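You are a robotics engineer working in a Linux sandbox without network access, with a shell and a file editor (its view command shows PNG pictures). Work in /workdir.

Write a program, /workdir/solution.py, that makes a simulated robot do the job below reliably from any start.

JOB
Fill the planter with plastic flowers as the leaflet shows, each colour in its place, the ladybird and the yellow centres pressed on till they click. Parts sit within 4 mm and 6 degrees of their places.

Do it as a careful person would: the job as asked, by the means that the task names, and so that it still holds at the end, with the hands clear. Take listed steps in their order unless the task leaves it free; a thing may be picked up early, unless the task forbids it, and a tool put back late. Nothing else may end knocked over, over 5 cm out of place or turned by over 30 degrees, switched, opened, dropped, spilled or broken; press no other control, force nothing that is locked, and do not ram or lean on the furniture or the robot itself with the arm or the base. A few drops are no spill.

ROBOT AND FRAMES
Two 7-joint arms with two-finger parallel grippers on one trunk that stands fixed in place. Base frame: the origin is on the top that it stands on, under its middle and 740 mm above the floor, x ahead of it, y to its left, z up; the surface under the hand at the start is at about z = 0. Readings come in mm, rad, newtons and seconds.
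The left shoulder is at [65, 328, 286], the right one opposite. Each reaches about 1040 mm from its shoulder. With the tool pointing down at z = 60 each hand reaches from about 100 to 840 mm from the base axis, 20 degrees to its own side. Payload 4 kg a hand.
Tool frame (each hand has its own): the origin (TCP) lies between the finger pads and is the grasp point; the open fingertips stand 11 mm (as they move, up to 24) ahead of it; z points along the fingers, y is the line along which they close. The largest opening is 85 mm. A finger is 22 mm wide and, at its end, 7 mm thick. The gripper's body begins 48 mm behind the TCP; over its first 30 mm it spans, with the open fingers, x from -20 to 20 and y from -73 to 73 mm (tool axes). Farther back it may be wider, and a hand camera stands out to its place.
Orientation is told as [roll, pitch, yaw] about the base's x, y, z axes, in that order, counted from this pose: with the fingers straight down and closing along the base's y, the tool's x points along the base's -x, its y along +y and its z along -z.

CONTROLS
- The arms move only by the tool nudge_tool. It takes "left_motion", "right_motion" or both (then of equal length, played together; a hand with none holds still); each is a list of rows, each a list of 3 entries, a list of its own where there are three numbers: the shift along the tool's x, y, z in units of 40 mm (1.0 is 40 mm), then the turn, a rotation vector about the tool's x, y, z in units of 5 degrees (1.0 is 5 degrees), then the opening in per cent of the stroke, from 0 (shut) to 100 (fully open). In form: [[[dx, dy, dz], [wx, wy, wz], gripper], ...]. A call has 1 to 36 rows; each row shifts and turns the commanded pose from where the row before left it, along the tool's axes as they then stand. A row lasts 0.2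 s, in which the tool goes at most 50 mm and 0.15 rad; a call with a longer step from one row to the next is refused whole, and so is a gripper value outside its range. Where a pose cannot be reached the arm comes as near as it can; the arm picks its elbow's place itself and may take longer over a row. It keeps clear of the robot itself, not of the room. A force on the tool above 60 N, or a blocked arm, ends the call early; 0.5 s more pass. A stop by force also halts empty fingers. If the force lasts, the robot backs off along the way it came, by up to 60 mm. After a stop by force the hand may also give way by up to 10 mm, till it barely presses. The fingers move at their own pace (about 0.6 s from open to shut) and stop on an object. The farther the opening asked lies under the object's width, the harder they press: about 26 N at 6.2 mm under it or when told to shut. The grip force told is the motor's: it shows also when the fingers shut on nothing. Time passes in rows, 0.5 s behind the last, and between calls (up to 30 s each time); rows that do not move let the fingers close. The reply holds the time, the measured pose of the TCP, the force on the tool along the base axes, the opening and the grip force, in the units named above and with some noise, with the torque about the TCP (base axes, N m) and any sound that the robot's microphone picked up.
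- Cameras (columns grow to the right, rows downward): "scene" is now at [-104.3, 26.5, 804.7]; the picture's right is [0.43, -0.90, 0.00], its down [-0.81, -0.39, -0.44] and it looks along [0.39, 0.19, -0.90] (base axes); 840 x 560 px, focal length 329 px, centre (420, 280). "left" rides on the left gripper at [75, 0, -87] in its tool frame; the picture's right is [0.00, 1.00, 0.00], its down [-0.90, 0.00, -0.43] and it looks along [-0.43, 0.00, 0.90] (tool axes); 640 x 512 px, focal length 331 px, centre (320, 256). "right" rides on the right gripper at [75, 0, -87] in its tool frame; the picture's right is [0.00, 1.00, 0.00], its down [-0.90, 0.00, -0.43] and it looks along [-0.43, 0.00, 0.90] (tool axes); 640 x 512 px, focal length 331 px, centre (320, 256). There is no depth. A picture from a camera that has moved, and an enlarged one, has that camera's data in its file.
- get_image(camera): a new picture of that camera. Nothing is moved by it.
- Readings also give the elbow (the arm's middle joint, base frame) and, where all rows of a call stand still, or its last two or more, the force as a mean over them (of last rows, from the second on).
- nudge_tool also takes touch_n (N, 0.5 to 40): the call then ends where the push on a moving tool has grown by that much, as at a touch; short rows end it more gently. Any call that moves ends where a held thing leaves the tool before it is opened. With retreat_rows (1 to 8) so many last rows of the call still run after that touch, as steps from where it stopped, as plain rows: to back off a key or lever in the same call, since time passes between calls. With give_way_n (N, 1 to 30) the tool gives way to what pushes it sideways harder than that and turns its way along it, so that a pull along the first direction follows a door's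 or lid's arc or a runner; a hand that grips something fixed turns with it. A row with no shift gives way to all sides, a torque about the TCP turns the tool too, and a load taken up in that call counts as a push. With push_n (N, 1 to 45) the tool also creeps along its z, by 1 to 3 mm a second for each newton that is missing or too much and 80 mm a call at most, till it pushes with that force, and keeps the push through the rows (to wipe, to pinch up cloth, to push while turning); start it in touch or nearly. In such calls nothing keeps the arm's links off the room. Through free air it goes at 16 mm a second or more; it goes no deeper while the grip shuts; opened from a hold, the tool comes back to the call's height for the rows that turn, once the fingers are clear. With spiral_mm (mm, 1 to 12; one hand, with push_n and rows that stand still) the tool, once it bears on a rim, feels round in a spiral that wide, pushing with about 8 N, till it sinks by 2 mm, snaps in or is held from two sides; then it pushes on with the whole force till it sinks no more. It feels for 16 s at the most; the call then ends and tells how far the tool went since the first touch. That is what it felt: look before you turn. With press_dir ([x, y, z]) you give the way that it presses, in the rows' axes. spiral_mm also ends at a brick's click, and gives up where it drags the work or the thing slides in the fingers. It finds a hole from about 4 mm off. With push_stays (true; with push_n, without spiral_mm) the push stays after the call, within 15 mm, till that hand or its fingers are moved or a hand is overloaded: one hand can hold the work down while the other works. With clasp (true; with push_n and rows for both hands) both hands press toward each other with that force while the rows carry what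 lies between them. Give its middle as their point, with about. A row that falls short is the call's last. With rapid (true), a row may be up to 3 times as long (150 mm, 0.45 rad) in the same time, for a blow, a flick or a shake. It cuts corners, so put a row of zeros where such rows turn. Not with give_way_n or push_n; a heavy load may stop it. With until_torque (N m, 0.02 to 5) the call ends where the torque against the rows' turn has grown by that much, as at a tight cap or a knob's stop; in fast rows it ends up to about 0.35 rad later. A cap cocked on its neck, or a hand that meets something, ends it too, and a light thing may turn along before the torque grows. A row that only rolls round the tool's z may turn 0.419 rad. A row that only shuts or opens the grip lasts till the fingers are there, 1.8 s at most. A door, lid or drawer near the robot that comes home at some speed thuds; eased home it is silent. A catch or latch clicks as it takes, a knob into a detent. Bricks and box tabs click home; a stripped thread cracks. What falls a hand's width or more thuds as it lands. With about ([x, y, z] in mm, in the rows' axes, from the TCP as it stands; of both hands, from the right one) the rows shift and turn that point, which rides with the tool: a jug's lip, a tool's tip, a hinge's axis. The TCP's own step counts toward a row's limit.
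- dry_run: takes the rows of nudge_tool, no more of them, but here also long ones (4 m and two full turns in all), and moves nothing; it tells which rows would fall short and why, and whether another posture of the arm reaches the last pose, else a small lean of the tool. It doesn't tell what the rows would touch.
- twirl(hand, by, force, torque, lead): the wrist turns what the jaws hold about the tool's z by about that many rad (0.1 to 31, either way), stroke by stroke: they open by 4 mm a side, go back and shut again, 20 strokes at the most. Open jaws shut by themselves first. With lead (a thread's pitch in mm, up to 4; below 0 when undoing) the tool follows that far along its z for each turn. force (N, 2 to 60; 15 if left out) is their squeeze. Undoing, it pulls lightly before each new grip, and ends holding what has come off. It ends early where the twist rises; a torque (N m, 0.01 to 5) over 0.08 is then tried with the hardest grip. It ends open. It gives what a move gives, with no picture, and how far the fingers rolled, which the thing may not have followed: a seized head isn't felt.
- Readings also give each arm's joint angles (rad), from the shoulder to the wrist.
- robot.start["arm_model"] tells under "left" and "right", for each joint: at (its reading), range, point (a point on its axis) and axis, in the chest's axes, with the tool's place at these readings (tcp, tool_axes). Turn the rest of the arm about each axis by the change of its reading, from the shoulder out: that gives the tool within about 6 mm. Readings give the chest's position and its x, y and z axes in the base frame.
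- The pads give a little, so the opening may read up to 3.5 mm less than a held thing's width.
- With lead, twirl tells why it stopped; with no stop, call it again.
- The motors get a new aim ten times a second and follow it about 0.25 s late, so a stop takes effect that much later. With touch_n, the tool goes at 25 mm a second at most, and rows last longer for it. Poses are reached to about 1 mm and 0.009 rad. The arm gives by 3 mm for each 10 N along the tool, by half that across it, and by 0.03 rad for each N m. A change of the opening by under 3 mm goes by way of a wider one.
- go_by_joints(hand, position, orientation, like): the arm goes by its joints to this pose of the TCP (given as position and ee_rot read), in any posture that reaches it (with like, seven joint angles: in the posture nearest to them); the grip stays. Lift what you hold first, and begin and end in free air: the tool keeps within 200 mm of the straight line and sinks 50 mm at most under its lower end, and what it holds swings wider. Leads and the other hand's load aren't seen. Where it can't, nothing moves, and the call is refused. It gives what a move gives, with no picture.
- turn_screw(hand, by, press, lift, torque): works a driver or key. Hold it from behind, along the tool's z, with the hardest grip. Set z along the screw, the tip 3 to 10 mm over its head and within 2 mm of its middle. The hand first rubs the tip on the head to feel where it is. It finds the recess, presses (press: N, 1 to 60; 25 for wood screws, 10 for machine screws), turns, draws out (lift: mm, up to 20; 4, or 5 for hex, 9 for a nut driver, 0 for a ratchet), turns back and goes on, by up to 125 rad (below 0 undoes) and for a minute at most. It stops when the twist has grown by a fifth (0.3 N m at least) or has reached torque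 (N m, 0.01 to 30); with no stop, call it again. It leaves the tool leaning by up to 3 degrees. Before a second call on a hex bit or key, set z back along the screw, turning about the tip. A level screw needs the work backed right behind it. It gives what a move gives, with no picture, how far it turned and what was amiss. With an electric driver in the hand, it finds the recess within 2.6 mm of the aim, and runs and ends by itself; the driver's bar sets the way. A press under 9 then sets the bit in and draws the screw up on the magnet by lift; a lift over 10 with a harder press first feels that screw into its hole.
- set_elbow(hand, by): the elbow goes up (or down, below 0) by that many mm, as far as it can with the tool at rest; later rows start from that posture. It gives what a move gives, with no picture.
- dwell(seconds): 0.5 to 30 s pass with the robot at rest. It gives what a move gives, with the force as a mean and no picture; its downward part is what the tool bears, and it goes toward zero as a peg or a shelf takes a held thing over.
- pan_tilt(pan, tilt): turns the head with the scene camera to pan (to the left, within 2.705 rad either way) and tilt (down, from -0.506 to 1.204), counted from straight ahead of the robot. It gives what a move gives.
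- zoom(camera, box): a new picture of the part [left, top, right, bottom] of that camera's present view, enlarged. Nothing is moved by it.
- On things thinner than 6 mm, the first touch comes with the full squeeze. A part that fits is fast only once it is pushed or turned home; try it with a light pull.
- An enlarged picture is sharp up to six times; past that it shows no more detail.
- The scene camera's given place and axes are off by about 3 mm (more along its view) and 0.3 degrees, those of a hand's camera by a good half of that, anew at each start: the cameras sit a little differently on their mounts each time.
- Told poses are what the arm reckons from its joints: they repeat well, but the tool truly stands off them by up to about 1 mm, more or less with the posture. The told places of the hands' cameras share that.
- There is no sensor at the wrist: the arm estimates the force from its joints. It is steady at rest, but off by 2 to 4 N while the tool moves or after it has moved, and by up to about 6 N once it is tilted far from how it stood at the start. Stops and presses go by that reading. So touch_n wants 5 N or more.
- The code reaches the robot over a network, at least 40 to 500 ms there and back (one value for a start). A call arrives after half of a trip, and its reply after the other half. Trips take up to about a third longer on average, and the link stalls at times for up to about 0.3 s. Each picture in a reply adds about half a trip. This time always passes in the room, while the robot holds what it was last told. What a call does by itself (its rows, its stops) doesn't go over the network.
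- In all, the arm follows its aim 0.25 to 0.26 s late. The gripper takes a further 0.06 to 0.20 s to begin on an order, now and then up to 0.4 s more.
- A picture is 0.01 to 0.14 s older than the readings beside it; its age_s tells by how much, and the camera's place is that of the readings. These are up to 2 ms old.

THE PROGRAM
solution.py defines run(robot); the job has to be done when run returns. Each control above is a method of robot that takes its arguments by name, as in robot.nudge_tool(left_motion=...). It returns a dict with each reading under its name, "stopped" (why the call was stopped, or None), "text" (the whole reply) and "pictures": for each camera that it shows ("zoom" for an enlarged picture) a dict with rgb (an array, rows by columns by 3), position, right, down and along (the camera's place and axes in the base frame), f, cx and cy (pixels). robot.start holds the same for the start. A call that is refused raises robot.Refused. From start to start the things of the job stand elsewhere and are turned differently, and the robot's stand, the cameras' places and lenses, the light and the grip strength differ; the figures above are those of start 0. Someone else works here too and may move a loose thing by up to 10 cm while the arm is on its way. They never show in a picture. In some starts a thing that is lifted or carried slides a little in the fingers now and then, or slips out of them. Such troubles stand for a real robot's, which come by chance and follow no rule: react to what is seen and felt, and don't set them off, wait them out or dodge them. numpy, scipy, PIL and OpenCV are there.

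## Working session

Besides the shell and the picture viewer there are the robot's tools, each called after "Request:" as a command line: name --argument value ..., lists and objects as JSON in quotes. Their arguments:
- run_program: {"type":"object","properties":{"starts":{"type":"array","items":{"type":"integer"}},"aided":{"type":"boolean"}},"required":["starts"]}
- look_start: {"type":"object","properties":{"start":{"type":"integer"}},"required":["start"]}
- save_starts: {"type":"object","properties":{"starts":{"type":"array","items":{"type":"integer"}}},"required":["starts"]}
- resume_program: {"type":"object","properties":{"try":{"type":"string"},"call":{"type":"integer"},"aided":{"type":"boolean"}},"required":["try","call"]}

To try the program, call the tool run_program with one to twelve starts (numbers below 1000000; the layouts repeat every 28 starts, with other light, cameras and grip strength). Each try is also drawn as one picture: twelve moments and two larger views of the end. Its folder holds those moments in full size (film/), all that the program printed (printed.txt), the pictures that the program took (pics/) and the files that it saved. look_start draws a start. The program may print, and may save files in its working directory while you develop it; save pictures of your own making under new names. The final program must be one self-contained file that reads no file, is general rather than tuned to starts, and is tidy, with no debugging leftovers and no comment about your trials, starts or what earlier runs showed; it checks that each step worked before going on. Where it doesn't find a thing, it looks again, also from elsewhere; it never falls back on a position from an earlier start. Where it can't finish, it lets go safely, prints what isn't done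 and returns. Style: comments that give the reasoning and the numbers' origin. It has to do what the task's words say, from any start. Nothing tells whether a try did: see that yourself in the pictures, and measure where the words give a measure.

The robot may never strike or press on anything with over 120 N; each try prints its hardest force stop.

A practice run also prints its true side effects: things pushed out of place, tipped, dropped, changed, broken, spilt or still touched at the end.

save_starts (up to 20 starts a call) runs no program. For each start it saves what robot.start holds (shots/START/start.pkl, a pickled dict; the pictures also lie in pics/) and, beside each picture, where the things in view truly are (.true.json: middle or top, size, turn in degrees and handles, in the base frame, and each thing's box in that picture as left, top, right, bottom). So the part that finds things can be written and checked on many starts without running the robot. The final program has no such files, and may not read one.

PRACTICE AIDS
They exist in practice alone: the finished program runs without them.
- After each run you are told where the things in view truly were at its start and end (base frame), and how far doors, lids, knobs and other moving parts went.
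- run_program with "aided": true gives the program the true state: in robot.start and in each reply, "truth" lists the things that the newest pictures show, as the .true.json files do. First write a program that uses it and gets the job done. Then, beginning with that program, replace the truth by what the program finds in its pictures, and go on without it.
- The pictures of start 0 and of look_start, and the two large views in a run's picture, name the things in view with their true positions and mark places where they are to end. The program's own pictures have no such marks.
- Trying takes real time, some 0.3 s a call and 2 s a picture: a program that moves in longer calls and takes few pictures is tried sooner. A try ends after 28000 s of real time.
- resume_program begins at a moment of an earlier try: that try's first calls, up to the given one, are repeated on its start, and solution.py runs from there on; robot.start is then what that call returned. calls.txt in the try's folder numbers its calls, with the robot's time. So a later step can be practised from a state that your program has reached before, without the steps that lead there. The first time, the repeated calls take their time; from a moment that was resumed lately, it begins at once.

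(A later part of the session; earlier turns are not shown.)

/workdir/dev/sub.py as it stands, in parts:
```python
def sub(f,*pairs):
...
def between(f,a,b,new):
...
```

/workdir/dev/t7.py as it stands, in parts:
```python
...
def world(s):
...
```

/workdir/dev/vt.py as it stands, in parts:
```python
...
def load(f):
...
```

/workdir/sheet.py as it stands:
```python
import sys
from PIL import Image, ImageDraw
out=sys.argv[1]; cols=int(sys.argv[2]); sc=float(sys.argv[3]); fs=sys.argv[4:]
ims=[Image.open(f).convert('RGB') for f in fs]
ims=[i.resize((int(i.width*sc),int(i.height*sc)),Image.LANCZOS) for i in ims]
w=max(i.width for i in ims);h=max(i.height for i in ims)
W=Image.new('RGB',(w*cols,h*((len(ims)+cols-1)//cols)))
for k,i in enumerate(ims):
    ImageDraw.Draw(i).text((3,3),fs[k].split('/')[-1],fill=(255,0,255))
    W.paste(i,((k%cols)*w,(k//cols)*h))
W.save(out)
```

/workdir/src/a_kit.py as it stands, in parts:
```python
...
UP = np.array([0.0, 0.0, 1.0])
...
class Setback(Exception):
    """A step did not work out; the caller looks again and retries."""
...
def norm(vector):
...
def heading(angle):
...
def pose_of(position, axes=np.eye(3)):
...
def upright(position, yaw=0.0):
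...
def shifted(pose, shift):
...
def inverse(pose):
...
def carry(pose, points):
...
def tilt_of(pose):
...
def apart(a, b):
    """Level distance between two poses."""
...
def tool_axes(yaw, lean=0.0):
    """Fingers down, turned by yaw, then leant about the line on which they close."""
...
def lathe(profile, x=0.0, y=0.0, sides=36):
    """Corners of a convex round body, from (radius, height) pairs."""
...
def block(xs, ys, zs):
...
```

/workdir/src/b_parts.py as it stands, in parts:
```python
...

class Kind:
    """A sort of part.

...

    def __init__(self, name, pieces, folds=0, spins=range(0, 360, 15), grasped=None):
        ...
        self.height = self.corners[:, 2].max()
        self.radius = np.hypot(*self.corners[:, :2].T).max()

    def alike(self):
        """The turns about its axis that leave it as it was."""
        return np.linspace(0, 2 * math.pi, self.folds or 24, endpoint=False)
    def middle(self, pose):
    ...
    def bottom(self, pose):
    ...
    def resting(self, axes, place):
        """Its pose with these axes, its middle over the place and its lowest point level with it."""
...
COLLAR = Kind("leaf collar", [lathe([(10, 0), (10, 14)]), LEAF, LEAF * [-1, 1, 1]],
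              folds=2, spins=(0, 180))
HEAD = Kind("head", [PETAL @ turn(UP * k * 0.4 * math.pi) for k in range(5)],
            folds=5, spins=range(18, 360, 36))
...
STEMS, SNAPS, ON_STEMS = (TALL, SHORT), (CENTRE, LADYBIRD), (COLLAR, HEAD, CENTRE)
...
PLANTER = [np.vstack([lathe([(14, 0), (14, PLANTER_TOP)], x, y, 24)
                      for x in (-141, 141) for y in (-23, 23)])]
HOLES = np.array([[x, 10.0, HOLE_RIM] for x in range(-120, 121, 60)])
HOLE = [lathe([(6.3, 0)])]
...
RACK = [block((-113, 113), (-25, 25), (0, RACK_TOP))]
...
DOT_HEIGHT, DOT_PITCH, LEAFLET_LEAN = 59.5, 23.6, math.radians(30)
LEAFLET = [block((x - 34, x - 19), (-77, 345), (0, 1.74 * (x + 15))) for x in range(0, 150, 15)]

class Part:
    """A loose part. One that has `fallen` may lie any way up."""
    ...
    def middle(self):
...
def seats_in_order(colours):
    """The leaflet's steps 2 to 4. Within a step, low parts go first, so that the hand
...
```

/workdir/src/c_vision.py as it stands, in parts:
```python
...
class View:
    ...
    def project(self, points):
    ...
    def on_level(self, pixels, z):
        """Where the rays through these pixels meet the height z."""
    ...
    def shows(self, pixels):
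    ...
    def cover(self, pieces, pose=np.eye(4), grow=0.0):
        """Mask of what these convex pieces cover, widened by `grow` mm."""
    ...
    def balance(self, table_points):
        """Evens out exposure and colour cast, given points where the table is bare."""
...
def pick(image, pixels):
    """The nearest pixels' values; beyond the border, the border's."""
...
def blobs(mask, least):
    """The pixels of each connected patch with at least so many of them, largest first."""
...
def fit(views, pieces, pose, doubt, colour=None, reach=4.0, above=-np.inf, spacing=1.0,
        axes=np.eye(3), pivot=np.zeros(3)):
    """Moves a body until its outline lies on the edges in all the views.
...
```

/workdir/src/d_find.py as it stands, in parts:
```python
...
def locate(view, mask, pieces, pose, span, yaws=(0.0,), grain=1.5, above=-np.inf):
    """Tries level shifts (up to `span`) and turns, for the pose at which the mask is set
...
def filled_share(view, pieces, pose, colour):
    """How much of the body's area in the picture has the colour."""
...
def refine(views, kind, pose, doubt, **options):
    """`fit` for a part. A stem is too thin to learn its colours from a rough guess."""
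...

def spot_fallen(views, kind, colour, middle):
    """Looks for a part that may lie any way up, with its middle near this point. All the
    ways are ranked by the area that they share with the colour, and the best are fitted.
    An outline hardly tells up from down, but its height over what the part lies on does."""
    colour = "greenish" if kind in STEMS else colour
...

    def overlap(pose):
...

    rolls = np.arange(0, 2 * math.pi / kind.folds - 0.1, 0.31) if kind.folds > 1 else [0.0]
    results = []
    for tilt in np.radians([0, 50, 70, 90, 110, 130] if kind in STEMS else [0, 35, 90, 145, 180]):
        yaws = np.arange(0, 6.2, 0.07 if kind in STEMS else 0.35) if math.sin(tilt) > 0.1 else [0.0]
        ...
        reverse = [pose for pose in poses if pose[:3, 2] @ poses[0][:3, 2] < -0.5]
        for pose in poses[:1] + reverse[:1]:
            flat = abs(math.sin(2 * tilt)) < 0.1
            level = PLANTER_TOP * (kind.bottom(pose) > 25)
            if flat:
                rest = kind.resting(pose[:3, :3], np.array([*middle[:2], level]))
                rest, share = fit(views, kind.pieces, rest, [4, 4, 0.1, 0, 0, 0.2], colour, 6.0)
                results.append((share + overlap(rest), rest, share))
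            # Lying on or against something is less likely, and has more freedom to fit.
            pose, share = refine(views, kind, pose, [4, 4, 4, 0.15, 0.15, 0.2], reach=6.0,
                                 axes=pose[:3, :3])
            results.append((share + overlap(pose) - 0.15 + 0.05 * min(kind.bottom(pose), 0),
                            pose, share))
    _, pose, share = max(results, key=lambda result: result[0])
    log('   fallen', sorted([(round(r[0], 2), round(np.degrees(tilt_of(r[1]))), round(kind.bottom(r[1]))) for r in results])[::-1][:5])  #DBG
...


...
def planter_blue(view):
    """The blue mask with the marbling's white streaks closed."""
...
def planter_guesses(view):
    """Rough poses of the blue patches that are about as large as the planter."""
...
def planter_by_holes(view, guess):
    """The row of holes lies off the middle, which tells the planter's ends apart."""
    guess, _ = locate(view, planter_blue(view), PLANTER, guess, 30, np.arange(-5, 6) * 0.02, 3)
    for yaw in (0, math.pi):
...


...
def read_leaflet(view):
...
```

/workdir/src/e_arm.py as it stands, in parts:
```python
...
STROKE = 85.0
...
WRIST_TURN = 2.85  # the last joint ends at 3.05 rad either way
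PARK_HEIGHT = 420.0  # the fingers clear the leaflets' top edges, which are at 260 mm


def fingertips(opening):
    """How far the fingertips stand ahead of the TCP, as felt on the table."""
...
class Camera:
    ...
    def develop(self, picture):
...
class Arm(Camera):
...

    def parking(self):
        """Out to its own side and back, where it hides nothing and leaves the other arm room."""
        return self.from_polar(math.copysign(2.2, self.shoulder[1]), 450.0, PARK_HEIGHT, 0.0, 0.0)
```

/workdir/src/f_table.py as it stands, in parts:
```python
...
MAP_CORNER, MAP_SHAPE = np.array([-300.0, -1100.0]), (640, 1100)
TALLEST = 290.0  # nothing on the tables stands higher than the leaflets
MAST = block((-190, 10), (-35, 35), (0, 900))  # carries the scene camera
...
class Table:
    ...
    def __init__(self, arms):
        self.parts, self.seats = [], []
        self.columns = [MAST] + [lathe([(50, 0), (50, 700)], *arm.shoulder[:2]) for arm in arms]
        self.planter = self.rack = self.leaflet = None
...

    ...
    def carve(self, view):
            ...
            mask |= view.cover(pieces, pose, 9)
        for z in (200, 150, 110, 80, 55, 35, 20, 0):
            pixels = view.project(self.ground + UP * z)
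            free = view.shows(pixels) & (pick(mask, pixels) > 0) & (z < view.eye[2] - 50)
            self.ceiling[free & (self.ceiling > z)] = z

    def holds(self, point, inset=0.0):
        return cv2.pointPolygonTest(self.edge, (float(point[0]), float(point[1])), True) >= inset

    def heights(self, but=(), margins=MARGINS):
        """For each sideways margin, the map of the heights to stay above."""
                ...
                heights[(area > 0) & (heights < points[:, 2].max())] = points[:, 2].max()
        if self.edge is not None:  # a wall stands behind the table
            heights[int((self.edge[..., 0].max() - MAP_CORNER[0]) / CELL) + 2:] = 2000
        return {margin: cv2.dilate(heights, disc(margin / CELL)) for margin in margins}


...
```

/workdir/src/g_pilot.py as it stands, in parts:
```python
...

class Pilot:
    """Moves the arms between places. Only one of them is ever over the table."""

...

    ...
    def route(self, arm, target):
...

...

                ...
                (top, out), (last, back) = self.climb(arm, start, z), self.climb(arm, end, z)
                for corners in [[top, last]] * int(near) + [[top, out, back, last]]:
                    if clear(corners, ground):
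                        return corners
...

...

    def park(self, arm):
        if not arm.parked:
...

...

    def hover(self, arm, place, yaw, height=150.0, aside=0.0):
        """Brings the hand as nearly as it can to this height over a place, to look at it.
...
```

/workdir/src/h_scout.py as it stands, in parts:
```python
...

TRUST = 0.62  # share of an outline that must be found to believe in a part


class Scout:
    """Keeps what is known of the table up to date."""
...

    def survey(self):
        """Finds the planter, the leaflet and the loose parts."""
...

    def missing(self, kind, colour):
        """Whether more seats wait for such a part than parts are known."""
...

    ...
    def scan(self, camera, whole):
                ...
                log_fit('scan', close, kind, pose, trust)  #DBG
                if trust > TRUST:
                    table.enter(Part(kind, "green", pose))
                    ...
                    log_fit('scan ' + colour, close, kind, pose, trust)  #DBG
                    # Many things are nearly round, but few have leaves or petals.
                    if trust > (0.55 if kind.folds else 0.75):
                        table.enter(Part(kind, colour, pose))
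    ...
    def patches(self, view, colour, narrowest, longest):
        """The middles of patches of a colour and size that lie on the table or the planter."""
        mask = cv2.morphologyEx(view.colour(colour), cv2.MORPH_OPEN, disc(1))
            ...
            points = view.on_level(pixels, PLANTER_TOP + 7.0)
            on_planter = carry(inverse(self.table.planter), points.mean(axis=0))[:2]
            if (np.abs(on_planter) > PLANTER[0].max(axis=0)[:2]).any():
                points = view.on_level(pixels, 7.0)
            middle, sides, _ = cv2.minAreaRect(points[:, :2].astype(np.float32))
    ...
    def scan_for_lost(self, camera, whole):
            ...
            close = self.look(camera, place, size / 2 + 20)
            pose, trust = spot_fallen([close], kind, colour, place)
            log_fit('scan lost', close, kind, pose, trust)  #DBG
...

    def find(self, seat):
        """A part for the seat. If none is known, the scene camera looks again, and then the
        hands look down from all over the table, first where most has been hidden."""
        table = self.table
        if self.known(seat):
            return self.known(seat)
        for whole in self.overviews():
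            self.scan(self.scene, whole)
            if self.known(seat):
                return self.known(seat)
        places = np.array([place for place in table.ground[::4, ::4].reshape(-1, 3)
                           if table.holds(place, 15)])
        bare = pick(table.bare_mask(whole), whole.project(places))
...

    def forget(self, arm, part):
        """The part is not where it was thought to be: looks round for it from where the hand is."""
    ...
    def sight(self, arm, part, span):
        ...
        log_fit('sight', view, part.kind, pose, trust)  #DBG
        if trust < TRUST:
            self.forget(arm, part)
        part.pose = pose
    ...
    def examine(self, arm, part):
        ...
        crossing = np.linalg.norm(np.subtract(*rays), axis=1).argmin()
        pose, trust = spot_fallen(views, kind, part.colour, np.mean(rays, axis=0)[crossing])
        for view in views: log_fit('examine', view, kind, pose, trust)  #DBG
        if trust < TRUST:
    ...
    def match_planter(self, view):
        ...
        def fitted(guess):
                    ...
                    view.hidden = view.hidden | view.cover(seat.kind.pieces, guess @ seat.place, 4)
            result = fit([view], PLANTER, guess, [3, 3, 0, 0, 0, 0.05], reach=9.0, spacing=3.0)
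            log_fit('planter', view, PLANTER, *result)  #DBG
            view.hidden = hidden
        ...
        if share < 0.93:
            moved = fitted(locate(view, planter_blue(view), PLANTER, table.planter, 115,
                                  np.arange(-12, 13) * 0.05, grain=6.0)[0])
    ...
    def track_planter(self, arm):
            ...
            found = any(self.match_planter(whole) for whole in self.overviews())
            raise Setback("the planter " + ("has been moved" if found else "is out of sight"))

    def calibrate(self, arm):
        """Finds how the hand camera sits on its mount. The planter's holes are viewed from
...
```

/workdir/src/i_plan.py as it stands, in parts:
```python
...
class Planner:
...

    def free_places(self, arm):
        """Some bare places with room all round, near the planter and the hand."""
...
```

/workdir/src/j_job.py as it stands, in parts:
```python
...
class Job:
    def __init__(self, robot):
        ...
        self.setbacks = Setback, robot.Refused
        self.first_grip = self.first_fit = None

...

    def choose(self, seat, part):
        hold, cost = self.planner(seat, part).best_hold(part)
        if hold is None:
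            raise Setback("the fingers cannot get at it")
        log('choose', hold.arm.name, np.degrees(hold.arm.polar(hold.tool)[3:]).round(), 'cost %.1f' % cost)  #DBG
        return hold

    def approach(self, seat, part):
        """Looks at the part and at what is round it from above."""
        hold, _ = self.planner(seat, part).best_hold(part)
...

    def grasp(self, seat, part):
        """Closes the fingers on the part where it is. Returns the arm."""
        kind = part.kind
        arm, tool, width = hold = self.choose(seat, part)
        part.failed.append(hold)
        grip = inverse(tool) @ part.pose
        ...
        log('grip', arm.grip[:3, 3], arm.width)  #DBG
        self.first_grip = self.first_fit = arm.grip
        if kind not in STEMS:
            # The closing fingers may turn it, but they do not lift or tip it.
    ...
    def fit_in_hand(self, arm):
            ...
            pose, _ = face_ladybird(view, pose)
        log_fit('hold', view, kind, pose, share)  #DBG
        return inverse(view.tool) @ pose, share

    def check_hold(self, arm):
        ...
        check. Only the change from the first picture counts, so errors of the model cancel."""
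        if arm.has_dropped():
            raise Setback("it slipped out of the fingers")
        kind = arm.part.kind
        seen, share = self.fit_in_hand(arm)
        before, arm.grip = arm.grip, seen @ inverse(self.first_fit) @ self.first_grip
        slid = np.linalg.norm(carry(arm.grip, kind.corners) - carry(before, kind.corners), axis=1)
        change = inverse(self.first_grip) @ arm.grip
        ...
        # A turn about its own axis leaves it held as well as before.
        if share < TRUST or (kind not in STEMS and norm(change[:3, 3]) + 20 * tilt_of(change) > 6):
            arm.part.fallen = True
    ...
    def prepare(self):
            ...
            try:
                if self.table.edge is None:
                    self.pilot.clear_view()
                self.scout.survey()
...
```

```bash
cd /workdir && cat > /tmp/e.py <<'EOF'
import sys; sys.path.insert(0,'dev')
from sub import *
sub('src/b_parts.py',
("HOLES = np.array(", "PLANTER_FACE = [PLANTER[0][PLANTER[0][:, 2] > 0]]  # its glossy sides mirror the table\nHOLES = np.array("),
("""        self.radius = np.hypot(*self.corners[:, :2].T).max()
""", """        self.radius = np.hypot(*self.corners[:, :2].T).max()
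        # Many things are nearly round, but little else fits half the outline of five petals.
        self.trust = 0.5 if folds == 5 else 0.72 if folds < 2 and self.height < 20 else TRUST
"""),
("class Kind:", "TRUST = 0.62  # share of an outline that must be found to believe in a thing\n\n\nclass Kind:"))
sub('src/e_arm.py',
("""    def parking(self):
        \"\"\"Out to its own side and back, where it hides nothing and leaves the other arm room.\"\"\"
        return self.from_polar(math.copysign(2.2, self.shoulder[1]), 450.0, PARK_HEIGHT, 0.0, 0.0)

""", ""),
("PARK_HEIGHT = 420.0  # the fingers clear the leaflets' top edges, which are at 260 mm\n", ""))
sub('src/f_table.py',
("""        if self.edge is not None:  # a wall stands behind the table
            heights[int((self.edge[..., 0].max() - MAP_CORNER[0]) / CELL) + 2:] = 2000
""", """        column, row = cells_of(self.corner()).astype(int)
        heights[row + 2:] = heights[:, :max(column - 2, 0)] = 2000
"""),
("    def holds(self", '''    def corner(self):
        """Where the walls meet that run behind the table and along its right end."""
        if self.edge is None:
            raise Setback("the table has not been seen")
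        x, y = self.edge.reshape(-1, 2).T
        return np.array([x.max(), max(y.min(), y.max() - TABLE_LENGTH)])

    def holds(self'''),
("TALLEST = 290.0", "TABLE_LENGTH = 1800.0\nTALLEST = 290.0"),
("[lathe([(50, 0), (50, 700)]", "[lathe([(48, 0), (48, 700)]"),
("""        for z in (200, 150, 110, 80, 55, 35, 20, 0):
            pixels = view.project(self.ground + UP * z)
            free = view.shows(pixels) & (pick(mask, pixels) > 0) & (z < view.eye[2] - 50)
""", """        # How far out each ray is known to be free; an arm's base hides what lies behind it.
        sight = mask * np.float32(1e4)
        for base in self.bases:
            covered = view.cover([lathe([(48, 0), (48, 200)], *base)], grow=6)
            sight = np.maximum(sight, covered * np.float32(norm(base - view.eye[:2])))
        distance = np.linalg.norm((self.ground - view.eye)[..., :2], axis=2)
        for z in (200, 150, 110, 80, 55, 35, 20, 0):
            pixels = view.project(self.ground + UP * z)
            free = view.shows(pixels) & (pick(sight, pixels) > distance) & (z < view.eye[2] - 50)
"""),
("""        self.columns = [MAST] + [lathe([(48, 0), (48, 700)], *arm.shoulder[:2]) for arm in arms]
""", """        self.bases = [arm.shoulder[:2] for arm in arms]
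        self.columns = [MAST] + [lathe([(48, 0), (48, 700)], *base) for base in self.bases]
"""))
between('src/g_pilot.py', "    def park(", "    def hover(", '''    def parking(self, arm):
        """Out to its own side and back, where it hides little and leaves the other arm room.
        On the way there its camera, 102 mm further out, has to pass the side wall."""
        radius = np.clip(arm.shoulder[1] - self.table.corner()[1] - 165, 195, 450)
        return np.array([math.copysign(2.2, arm.shoulder[1]), radius, PARK_HEIGHT, 0.0, 0.0])

    def park(self, arm):
        if not arm.parked:
            self.travel(arm, arm.from_polar(*self.parking(arm)), descend=False)
            arm.parked = True

    def draw_in(self):
        """Nothing is mapped at first, so both arms draw in and rise above the leaflets."""
        for arm in self.arms:
            azimuth, radius, _, twist, lean = arm.polar(arm.pose)
            arm.move(arm.from_polar(azimuth, min(radius, 380), PARK_HEIGHT, twist, lean))

    def park_both(self):
        for arm in self.arms:
            stop, parking = arm.polar(arm.pose), self.parking(arm)
            if parking[1] < stop[1]:
                arm.swing(arm.from_polar(stop[0], *parking[1:]))
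            arm.swing(arm.from_polar(*parking))
            arm.parked = True

''')
sub('src/g_pilot.py',
("class Pilot:", "PARK_HEIGHT = 420.0  # the fingers clear the leaflets' top edges, which are at 260 mm\n\n\nclass Pilot:"),
("""                for corners in [[top, last]] * int(near) + [[top, out, back, last]]:
""", """                tight = np.array([out, back])  # a smaller arc keeps further from the walls
                tight[:, 1] = min(out[1], back[1], 450)
                for corners in ([[top, last]] * int(near)
                                + [[top, out, back, last], [top, out, *tight, back, last]]):
"""))
between('src/h_scout.py', "    def survey(", "    def missing(", '''    def vantages(self):
        """Cameras and their pictures for a search. After the scene camera, the hands look down
        from all over the table, first where most has been hidden."""
        table = self.table
        for whole in self.overviews():
            yield self.scene, whole
        places = np.array([place for place in table.ground[::4, ::4].reshape(-1, 3)
                           if table.holds(place, 15)])
        likely = 1.1 - pick(table.bare_mask(whole), whole.project(places))
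        centre = 300 * heading(self.ahead)
        if table.leaflet is not None:  # the kit is laid out in front of its leaflet
            x, y, _ = carry(inverse(table.leaflet), places).T
            likely *= (x < -40) | (np.abs(y - LEAFLET_MIDDLE) > 215)
            centre = carry(table.leaflet, [-320, LEAFLET_MIDDLE, 0])
        centre = self.lost.middle() if self.lost else centre
        likely *= np.exp(-np.sum((places - centre) ** 2, axis=1) / 400 ** 2)
        lookouts = [(arm, arm.from_polar(azimuth, radius, 340.0, 0.0, 0.0))
                    for arm in self.pilot.arms for azimuth in np.arange(-2.0, 2.1, 0.5)
                    for radius in (260.0, 420.0, 580.0)]
        lookouts = [(arm, tool, np.hypot(*(places - tool[:3, 3])[:, :2].T) < 170)
                    for arm, tool in lookouts
                    if tool[1, 3] * arm.shoulder[1] > 0 and norm(tool[:2, 3]) > 200]
        for _ in range(14):
            arm, tool, covered = lookouts.pop(np.argmax([likely[c].sum() for _, _, c in lookouts]))
            log('lookout', arm.name, tool[:3, 3])  #DBG
            try:
                self.pilot.travel(arm, tool, descend=False)
            except Setback:
                continue
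            likely[covered] *= 0.25
            arm.set_opening(STROKE)
            yield arm, self.look(arm)

    def clear_view(self):
        """Gets the arms out of the way, having seen where the table ends at the walls."""
        self.pilot.draw_in()
        for pan, tilt in [(self.ahead, 1.1), (-1.1, 0.85)]:
            self.robot.pan_tilt(pan=pan, tilt=tilt)
            self.table.carve(self.look(self.scene))
        log('corner', self.table.corner(), self.table.edge.min(axis=0), self.table.edge.max(axis=0))  #DBG
        self.pilot.park_both()

    def survey(self):
        """Finds the planter, the leaflet and the loose parts."""
        table, planter = self.table, None
        for camera, whole in self.vantages():
            table.carve(whole)
            for guess in planter_guesses(whole):
                if planter is None and table.holds(guess[:3, 3]):
                    close = self.look(camera, carry(guess, PLANTER[0]), 40)
                    planter = planter_by_holes(close, guess)
            # The leaflet is sought where something small and blue is printed or lies.
            prints = [whole.on_level(pixels.mean(axis=0), DOT_HEIGHT)
                      for pixels in blobs(planter_blue(whole), 40)]
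            prints = [place for place in prints if table.holds(place)]
            while prints and table.leaflet is None:
                place = min(prints, key=lambda p: norm(p - 620 * heading(self.ahead)))
                prints = [other for other in prints if norm(other - place) > 70]
                reading = read_leaflet(self.look(camera, place, 150))
                if reading:
                    table.leaflet, table.seats = reading[0], seats_in_order(reading[1])
            if planter is not None and table.leaflet is not None:
                table.planter = planter
                return self.scan(camera, whole)
        raise Setback("the planter or its leaflet is nowhere to be seen")

''')
between('src/h_scout.py', "    def find(", "    def forget(", '''    def find(self, seat):
        """A part for the seat; if none is known, it is searched for."""
        vantages = self.vantages()
        while not self.known(seat):
            vantage = next(vantages, None)
            if vantage is None:
                self.doubted.clear()
                raise Setback("it is nowhere to be seen")
            self.scan(*vantage)
        return self.known(seat)

''')
sub('src/h_scout.py',
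("TRUST = 0.62  # share of an outline that must be found to believe in a part\n\n\n", ""),
("""                    # Many things are nearly round, but few have leaves or petals.
                    if trust > (0.55 if kind.folds else 0.75):""", """                    if trust > kind.trust:"""),
("if trust > TRUST:", "if trust > kind.trust:"), ("if trust < TRUST:", "if trust < part.kind.trust:"),
("fit([view], PLANTER, guess, [3, 3, 0, 0, 0, 0.05], reach=9.0, spacing=3.0)", "fit([view], PLANTER_FACE, guess, [3, 3, 0, 0, 0, 0.05], reach=9.0, spacing=3.0)"),
("log_fit('planter', view, PLANTER,", "log_fit('planter', view, PLANTER_FACE,"),
("planter_blue(view), PLANTER, table.planter, 115", "planter_blue(view), PLANTER_FACE, table.planter, 115"),
("""if found else "is out of sight"))
""", """if found else "is out of sight"))
        self.table.carve(view)
"""))
sub('src/b_parts.py', ("LEAFLET = [block((x - 34, x - 19), (-77, 345), (0, 1.74 * (x + 15))) for x in range(0, 150, 15)]",
"""LEAFLET_MIDDLE = 134.0
LEAFLET = [block((x - 34, x - 19), LEAFLET_MIDDLE + np.array([-211, 211]), (0, 1.74 * (x + 15)))
           for x in range(0, 150, 15)]"""))
sub('src/d_find.py', ("PLANTER, guess, 30, np.arange(-5, 6) * 0.02, 3)", "PLANTER, guess, 75, np.arange(-5, 6) * 0.02, 3)"))
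between('src/d_find.py', "        for pose in poses[:1] + reverse[:1]:", "    _, pose, share = max(results", '''        for pose in poses[:1] + reverse[:1]:
            if abs(math.sin(2 * tilt)) < 0.1:
                rest = kind.resting(pose[:3, :3], np.array([*middle[:2], floor]))
                rest, _ = fit(views, kind.pieces, rest, [4, 4, 0, 0, 0, 0.2], colour, 6.0)
                rate(*refine(views, kind, rest, [2, 2, 0.05, 0, 0, 0.1], reach=3.0), 0.0)
            # Lying on or against something is less likely, and has more freedom to fit.
            pose, share = refine(views, kind, pose, [4, 4, 4, 0.15, 0.15, 0.2], reach=6.0,
                                 axes=pose[:3, :3], pivot=UP * kind.height / 2)
            rate(pose, share, 0.15 + min(0.06 * abs(kind.bottom(pose) - floor), 0.3))
''')
sub('src/d_find.py',
("def spot_fallen(views, kind, colour, middle):", "def spot_fallen(views, kind, colour, middle, floor):"),
("but its height over what the part lies on does.", "but its height over the `floor` does, and so does\n    the dark bore in a cap's underside."),
("""    rolls = np.arange(0, 2 * math.pi / kind.folds - 0.1, 0.31) if kind.folds > 1 else [0.0]
    results = []
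""", """    def rate(pose, share, penalty):
        for view in views if kind in SNAPS and pose[2, 2] < -0.7 else []:
            bore, face = (np.median(pick(view.rgb.sum(axis=2), view.project(carry(pose, ring))))
                          for ring in (lathe([(1.5, 0), (2.5, 0)]), lathe([(6, 0), (7.5, 0)])))
            penalty += (-0.2 if bore < 0.75 * face else 0.2) / len(views)
        results.append((share + overlap(pose) - penalty, pose, share))

    rolls = np.arange(0, 2 * math.pi / kind.folds - 0.1, 0.31) if kind.folds > 1 else [0.0]
    results = []
"""))
sub('src/f_table.py', ("    def heights(", '''    def floor(self, point):
        """The height of what a thing at this point lies on."""
        for (body,), pose in [(PLANTER, self.planter), (RACK, self.rack)]:
            size = body.max(axis=0)
            if pose is not None and (np.abs(carry(inverse(pose), point)) < size)[:2].all():
                return size[2]
        return 0.0

    def heights('''))
sub('src/h_scout.py',
("""            on_planter = carry(inverse(self.table.planter), points.mean(axis=0))[:2]
            if (np.abs(on_planter) > PLANTER[0].max(axis=0)[:2]).any():
""", """            if not self.table.floor(points.mean(axis=0)):
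"""),
("that lie on the table or the planter.", "on the table or on the kit."),
("spot_fallen([close], kind, colour, place)", "spot_fallen([close], kind, colour, place, self.table.floor(place))"),
("""        pose, trust = spot_fallen(views, kind, part.colour, np.mean(rays, axis=0)[crossing])
""", """        middle = np.mean(rays, axis=0)[crossing]
        pose, trust = spot_fallen(views, kind, part.colour, middle, self.table.floor(middle))
"""))
sub('src/j_job.py',
("""                if self.table.edge is None:
                    self.pilot.clear_view()""", """                if not any(arm.parked for arm in self.arms):
                    self.scout.clear_view()"""),
("        if trust < TRUST:\n            seat.unseen", "        if trust < kind.trust:\n            seat.unseen"),
("""        log_fit('hold', view, kind, pose, share)  #DBG
""", """        colour = "greenish" if kind in STEMS else arm.part.colour
        log('   fill %.2f' % filled_share(view, kind.pieces, pose, colour))  #DBG
        log_fit('hold', view, kind, pose, share)  #DBG
"""),
("""        before, arm.grip = arm.grip, seen @ inverse(self.first_fit) @ self.first_grip
""", """        if share < kind.trust or abs(arm.width - self.first_width) > 3.5:
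            arm.part.fallen = True
            raise Setback("it is no longer between the pads")
        before, arm.grip = arm.grip, seen @ inverse(self.first_fit) @ self.first_grip
"""),
("if share < TRUST or (kind not in STEMS and norm(change[:3, 3]) + 20 * tilt_of(change) > 6):", "if kind not in STEMS and norm(change[:3, 3]) + 20 * tilt_of(change) > 6:"),
("        self.first_grip = self.first_fit = arm.grip\n", "        self.first_grip, self.first_fit, self.first_width = arm.grip, arm.grip, arm.width\n"),
("self.first_grip = self.first_fit = None", "self.first_grip = self.first_fit = self.first_width = None"),
("""        if arm.has_dropped():
            self.scout.lost""", """        if arm.part and arm.stopped:
            arm.rest(3)  # lets emptied fingers close
        if arm.has_dropped():
            self.scout.lost"""),
("""        arm, tool, width = hold = self.choose(seat, part)
""", """        hold, cost = self.planner(seat, part).best_hold(part)
        if hold is None:
            if not seat.filled:
                self.drag(seat, part)
            raise Setback("the fingers could not get at it")
        arm, tool, width = hold
        log('choose', hold.arm.name, np.degrees(hold.arm.polar(hold.tool)[3:]).round(), 'cost %.1f' % cost)  #DBG
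"""))
between('src/j_job.py', "    def choose(", "    def approach(", "")
sub('src/j_job.py', ("    def grasp(", '''    def drag(self, seat, part):
        """Draws a part out of a tight place, with the shut fingers pressing lightly on its top."""
        arm, tool, shift = self.planner(seat, part).best_drag(part)
        log('DRAG', arm.name, np.degrees(arm.polar(tool)[3:]).round(), shift)  #DBG
        arm.set_opening(0)
        self.pilot.travel(arm, shifted(tool, UP * 10))
        arm.slide(shifted(tool, UP * -4), 1.0, touch_n=TOUCH)
        arm.slide(shifted(arm.aim, shift), 4.0, push_n=TOUCH, press_dir=(-tool[2, :3]).tolist())
        part.pose, part.fallen = shifted(part.pose, shift), True
        arm.aim = pose_of(arm.pose[:3, 3], tool[:3, :3])
        arm.move(shifted(arm.aim, UP * 40), 10.0)

    def grasp('''))
sub('src/i_plan.py', ("    def free_places(", '''    def best_drag(self, part):
        """The arm, the pose of its shut fingers on the part, and the shift that frees the part."""
        corners = carry(part.pose, part.kind.corners)
        top = np.array([*part.middle()[:2], corners[:, 2].max()])
        corners[:, 2] = corners[:, 2].min() + 3
        presses = []
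        for arm, yaw, lean in itertools.product(self.arms, np.arange(24) * math.pi / 12, LEANS[:7]):
            axes = tool_axes(yaw, lean)
            tool = pose_of(top - axes @ [-np.sign(lean) * PAD / 2, 0, fingertips(0)], axes)
            presses.append((self.strain(arm, tool, -GAP, self.maps, 70) + 20 * abs(lean), arm, tool))
        options = []
        for length, angle in itertools.product((25, 45), np.arange(12) * math.pi / 6):
            shift = length * heading(angle)
            if any(intrusion(self.maps[2], corners + shift * k) > 0 for k in (0.33, 0.67, 1)):
                continue
            onward = self.best_hold(Part(part.kind, part.colour, shifted(part.pose, shift)))[1]
            for cost, arm, tool in sorted(presses, key=lambda press: press[0])[:8]:
                cost += self.strain(arm, shifted(tool, shift), -GAP, self.maps, 70)
                options.append((cost + min(onward, 200) - length / 40, arm, tool, shift))
        cost, *drag = min(options, default=[np.inf], key=lambda option: option[0])
        if cost == np.inf:
            raise Setback("it lies where the fingers cannot get at it")
        return drag

    def free_places('''))
EOF
python3 /tmp/e.py && ./build.sh && cat > dev/t8.py <<'EOF'
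__name__='x'
exec(open('/workdir/dev/t7.py').read())
arms,t=world(4); p=[p for p in t.parts if p.kind is COLLAR and p.middle()[0]<150][0]
t0=time.time(); a,tool,sh=Planner(arms,t,t.seats[6],p).best_drag(p); print(a.name,np.degrees(a.polar(tool)[3:]),sh,time.time()-t0)
arms,t=world(1); p=Part(HEAD,'x',upright([105.6,453,0],np.radians(32.7))); t.enter(p); h,c=Planner(arms,t,t.seats[11],p).best_hold(p); print(c)
# planter tracking on saved pictures
bare=block(np.arange(70,630,8),np.arange(-430,430,8),[0])
for run,P in [('017_start1',(379,153,-68.6)),('017_start4',(213,-39,-142.6)),('016_start0',(238,91,-23.7)),('017_start2',(250,10,-90))]:
    P=upright([P[0],P[1],0],np.radians(P[2])); out=[]
    for f in sorted(glob.glob(f'/workdir/runs/{run}/pics/*_left.png')+glob.glob(f'/workdir/runs/{run}/pics/*_right.png'),key=lambda f:int(f.split('/')[-1].split('_')[0]))[2:45]:
        arms[0].width=85 if int(f.split('/')[-1].split('_')[0])<90 else 20
        v=arms[0].develop(load(f))
        if apart(v.tool,P)>150: continue
        v.balance(bare)
        pose,share=fit([v],PLANTER_FACE,P,[3,3,0,0,0,.05],reach=9.,spacing=3.)
        g,sc=locate(v,planter_blue(v),PLANTER_FACE,P@upright([40,-50,0],0.2),115,np.arange(-12,13)*.05,grain=6.)
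        p2,s2=fit([v],PLANTER_FACE,g,[3,3,0,0,0,.05],reach=9.,spacing=3.)
        out.append('%.0f/%.2f(%.0f/%.1f)'%(apart(pose,P),share,apart(p2,P),s2))
    print(run,' '.join(out))
EOF
python3 dev/t8.py
```

```text
right [-112.70581618    0.        ] [-8.26636589e-15 -4.50000000e+01  0.00000000e+00] 0.8997228145599365
7.566955172282831
017_start1 3/0.95(3/1.0) 3/0.91(3/0.9) 2/0.86(38/0.8) 3/1.00(3/1.0) 4/0.90(4/0.9) 3/0.85(3/0.8) 2/0.68(2/0.7) 4/0.87(4/0.9) 3/0.86(3/0.9) 2/0.74(59/0.2) 4/0.89(4/0.9) 3/0.90(3/0.9) 1/0.80(58/0.3) 4/0.88(4/0.9) 3/0.90(3/0.9) 2/0.76(8/0.5) 3/1.00(3/1.0) 3/1.00(3/1.0) 3/1.00(3/1.0) 3/1.00(3/1.0) 3/0.97(3/1.0) 3/0.97(3/1.0) 4/0.91(21/0.9) 3/0.92(3/0.9) 2/0.79(2/0.8) 6/0.89(36/0.9) 3/0.90(74/0.9) 4/0.83(4/0.8) 3/0.94(3/0.9)
017_start4 2/1.00(2/1.0) 2/0.92(2/0.9) 1/0.89(1/0.9) 0/0.99(0/1.0) 5/0.91(5/1.0) 6/0.89(6/0.9) 5/0.90(5/1.0) 6/0.87(6/0.9) 3/0.90(6/0.9) 6/0.90(6/0.9) 1/0.77(6/0.8) 5/0.90(6/0.9) 3/0.94(3/0.9) 5/0.99(5/1.0) 6/1.00(6/1.0) 4/0.99(4/1.0) 5/0.99(5/1.0) 4/0.97(4/1.0)
016_start0 1/0.94(1/0.9) 0/0.92(0/0.9) 2/0.96(119/0.7) 2/1.00(2/1.0) 1/0.99(1/1.0) 0/0.95(75/0.9) 1/0.95(1/1.0) 2/1.00(2/1.0) 1/1.00(1/1.0) 4/0.97(4/1.0) 3/1.00(3/1.0) 4/0.99(4/1.0) 4/0.98(4/1.0) 4/0.99(4/1.0) 2/0.92(2/0.9) 6/0.90(7/0.9) 6/0.90(7/0.9) 4/0.91(77/0.3) 3/0.67(41/0.1) 4/0.86(76/0.2) 3/0.71(41/0.1) 3/0.73(3/0.7) 3/0.80(3/0.8) 3/0.79(2/0.8) 1/0.96(64/0.8) 2/0.83(76/0.7) 1/0.88(21/0.5) 2/0.83(76/0.7) 1/0.88(21/0.5) 2/0.82(76/0.7) 1/0.88(21/0.5) 2/0.84(75/0.7)
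017_start2 3/0.95(3/1.0) 3/0.98(3/1.0) 2/0.95(84/0.8) 2/1.00(2/1.0) 4/0.97(4/1.0) 5/0.93(5/0.9) 1/0.97(2/0.9) 2/1.00(2/1.0) 2/1.00(2/1.0) 2/0.93(3/0.9) 1/0.92(56/0.1) 3/0.96(3/1.0) 2/1.00(2/1.0) 1/0.91(38/0.0) 1/0.87(29/0.1) 3/0.97(8/0.8) 3/0.96(3/1.0) 2/1.00(2/1.0)
```

```bash
cd /workdir && wc -l src/*.py && cat build.sh V.sh P.sh L.sh
```

```text
   102 src/a_kit.py
   138 src/b_parts.py
   230 src/c_vision.py
   226 src/d_find.py
   218 src/e_arm.py
   132 src/f_table.py
   118 src/g_pilot.py
   297 src/h_scout.py
   219 src/i_plan.py
   390 src/j_job.py
    44 src/z_debug.py
  2114 total
#!/bin/bash
# ./build.sh -> solution.py with logging; ./build.sh final -> clean
cd /workdir
if [ "$1" = final ]; then cat src/[a-y]_*.py | grep -v '#DBG' > solution.py; else cat src/[a-z]_*.py $1 > solution.py; fi
python3 -m py_compile solution.py
#!/bin/bash
# V.sh run from-pattern -> condensed log
R=$(./L.sh $1); sed -n "/${2:-=====}/,\$p" $R/log.txt | grep -v '^ *File\|^    [ a-z~]\|travel>' | sed 's/stopped in row \([0-9]*\) ([a-z]* hand): the force on the tool changed.*commanded/TOUCH/; s/np.float64//g; s/ q3 [-0-9.]*//' | cut -c1-${3:-170}
#!/bin/bash
# P.sh run cols scale n1 n2 ... -> pics/a.png of those dbg pictures
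R=$(./L.sh $1); C=$2; S=$3; shift 3; F=""; for n in "$@"; do F="$F $R/dbg_$(printf %03d $n).jpg"; done; python3 sheet.py pics/a.png $C $S $F
#!/bin/bash
# L.sh [run] -> path of log
ls -d runs/${1:-}* | tail -1
```

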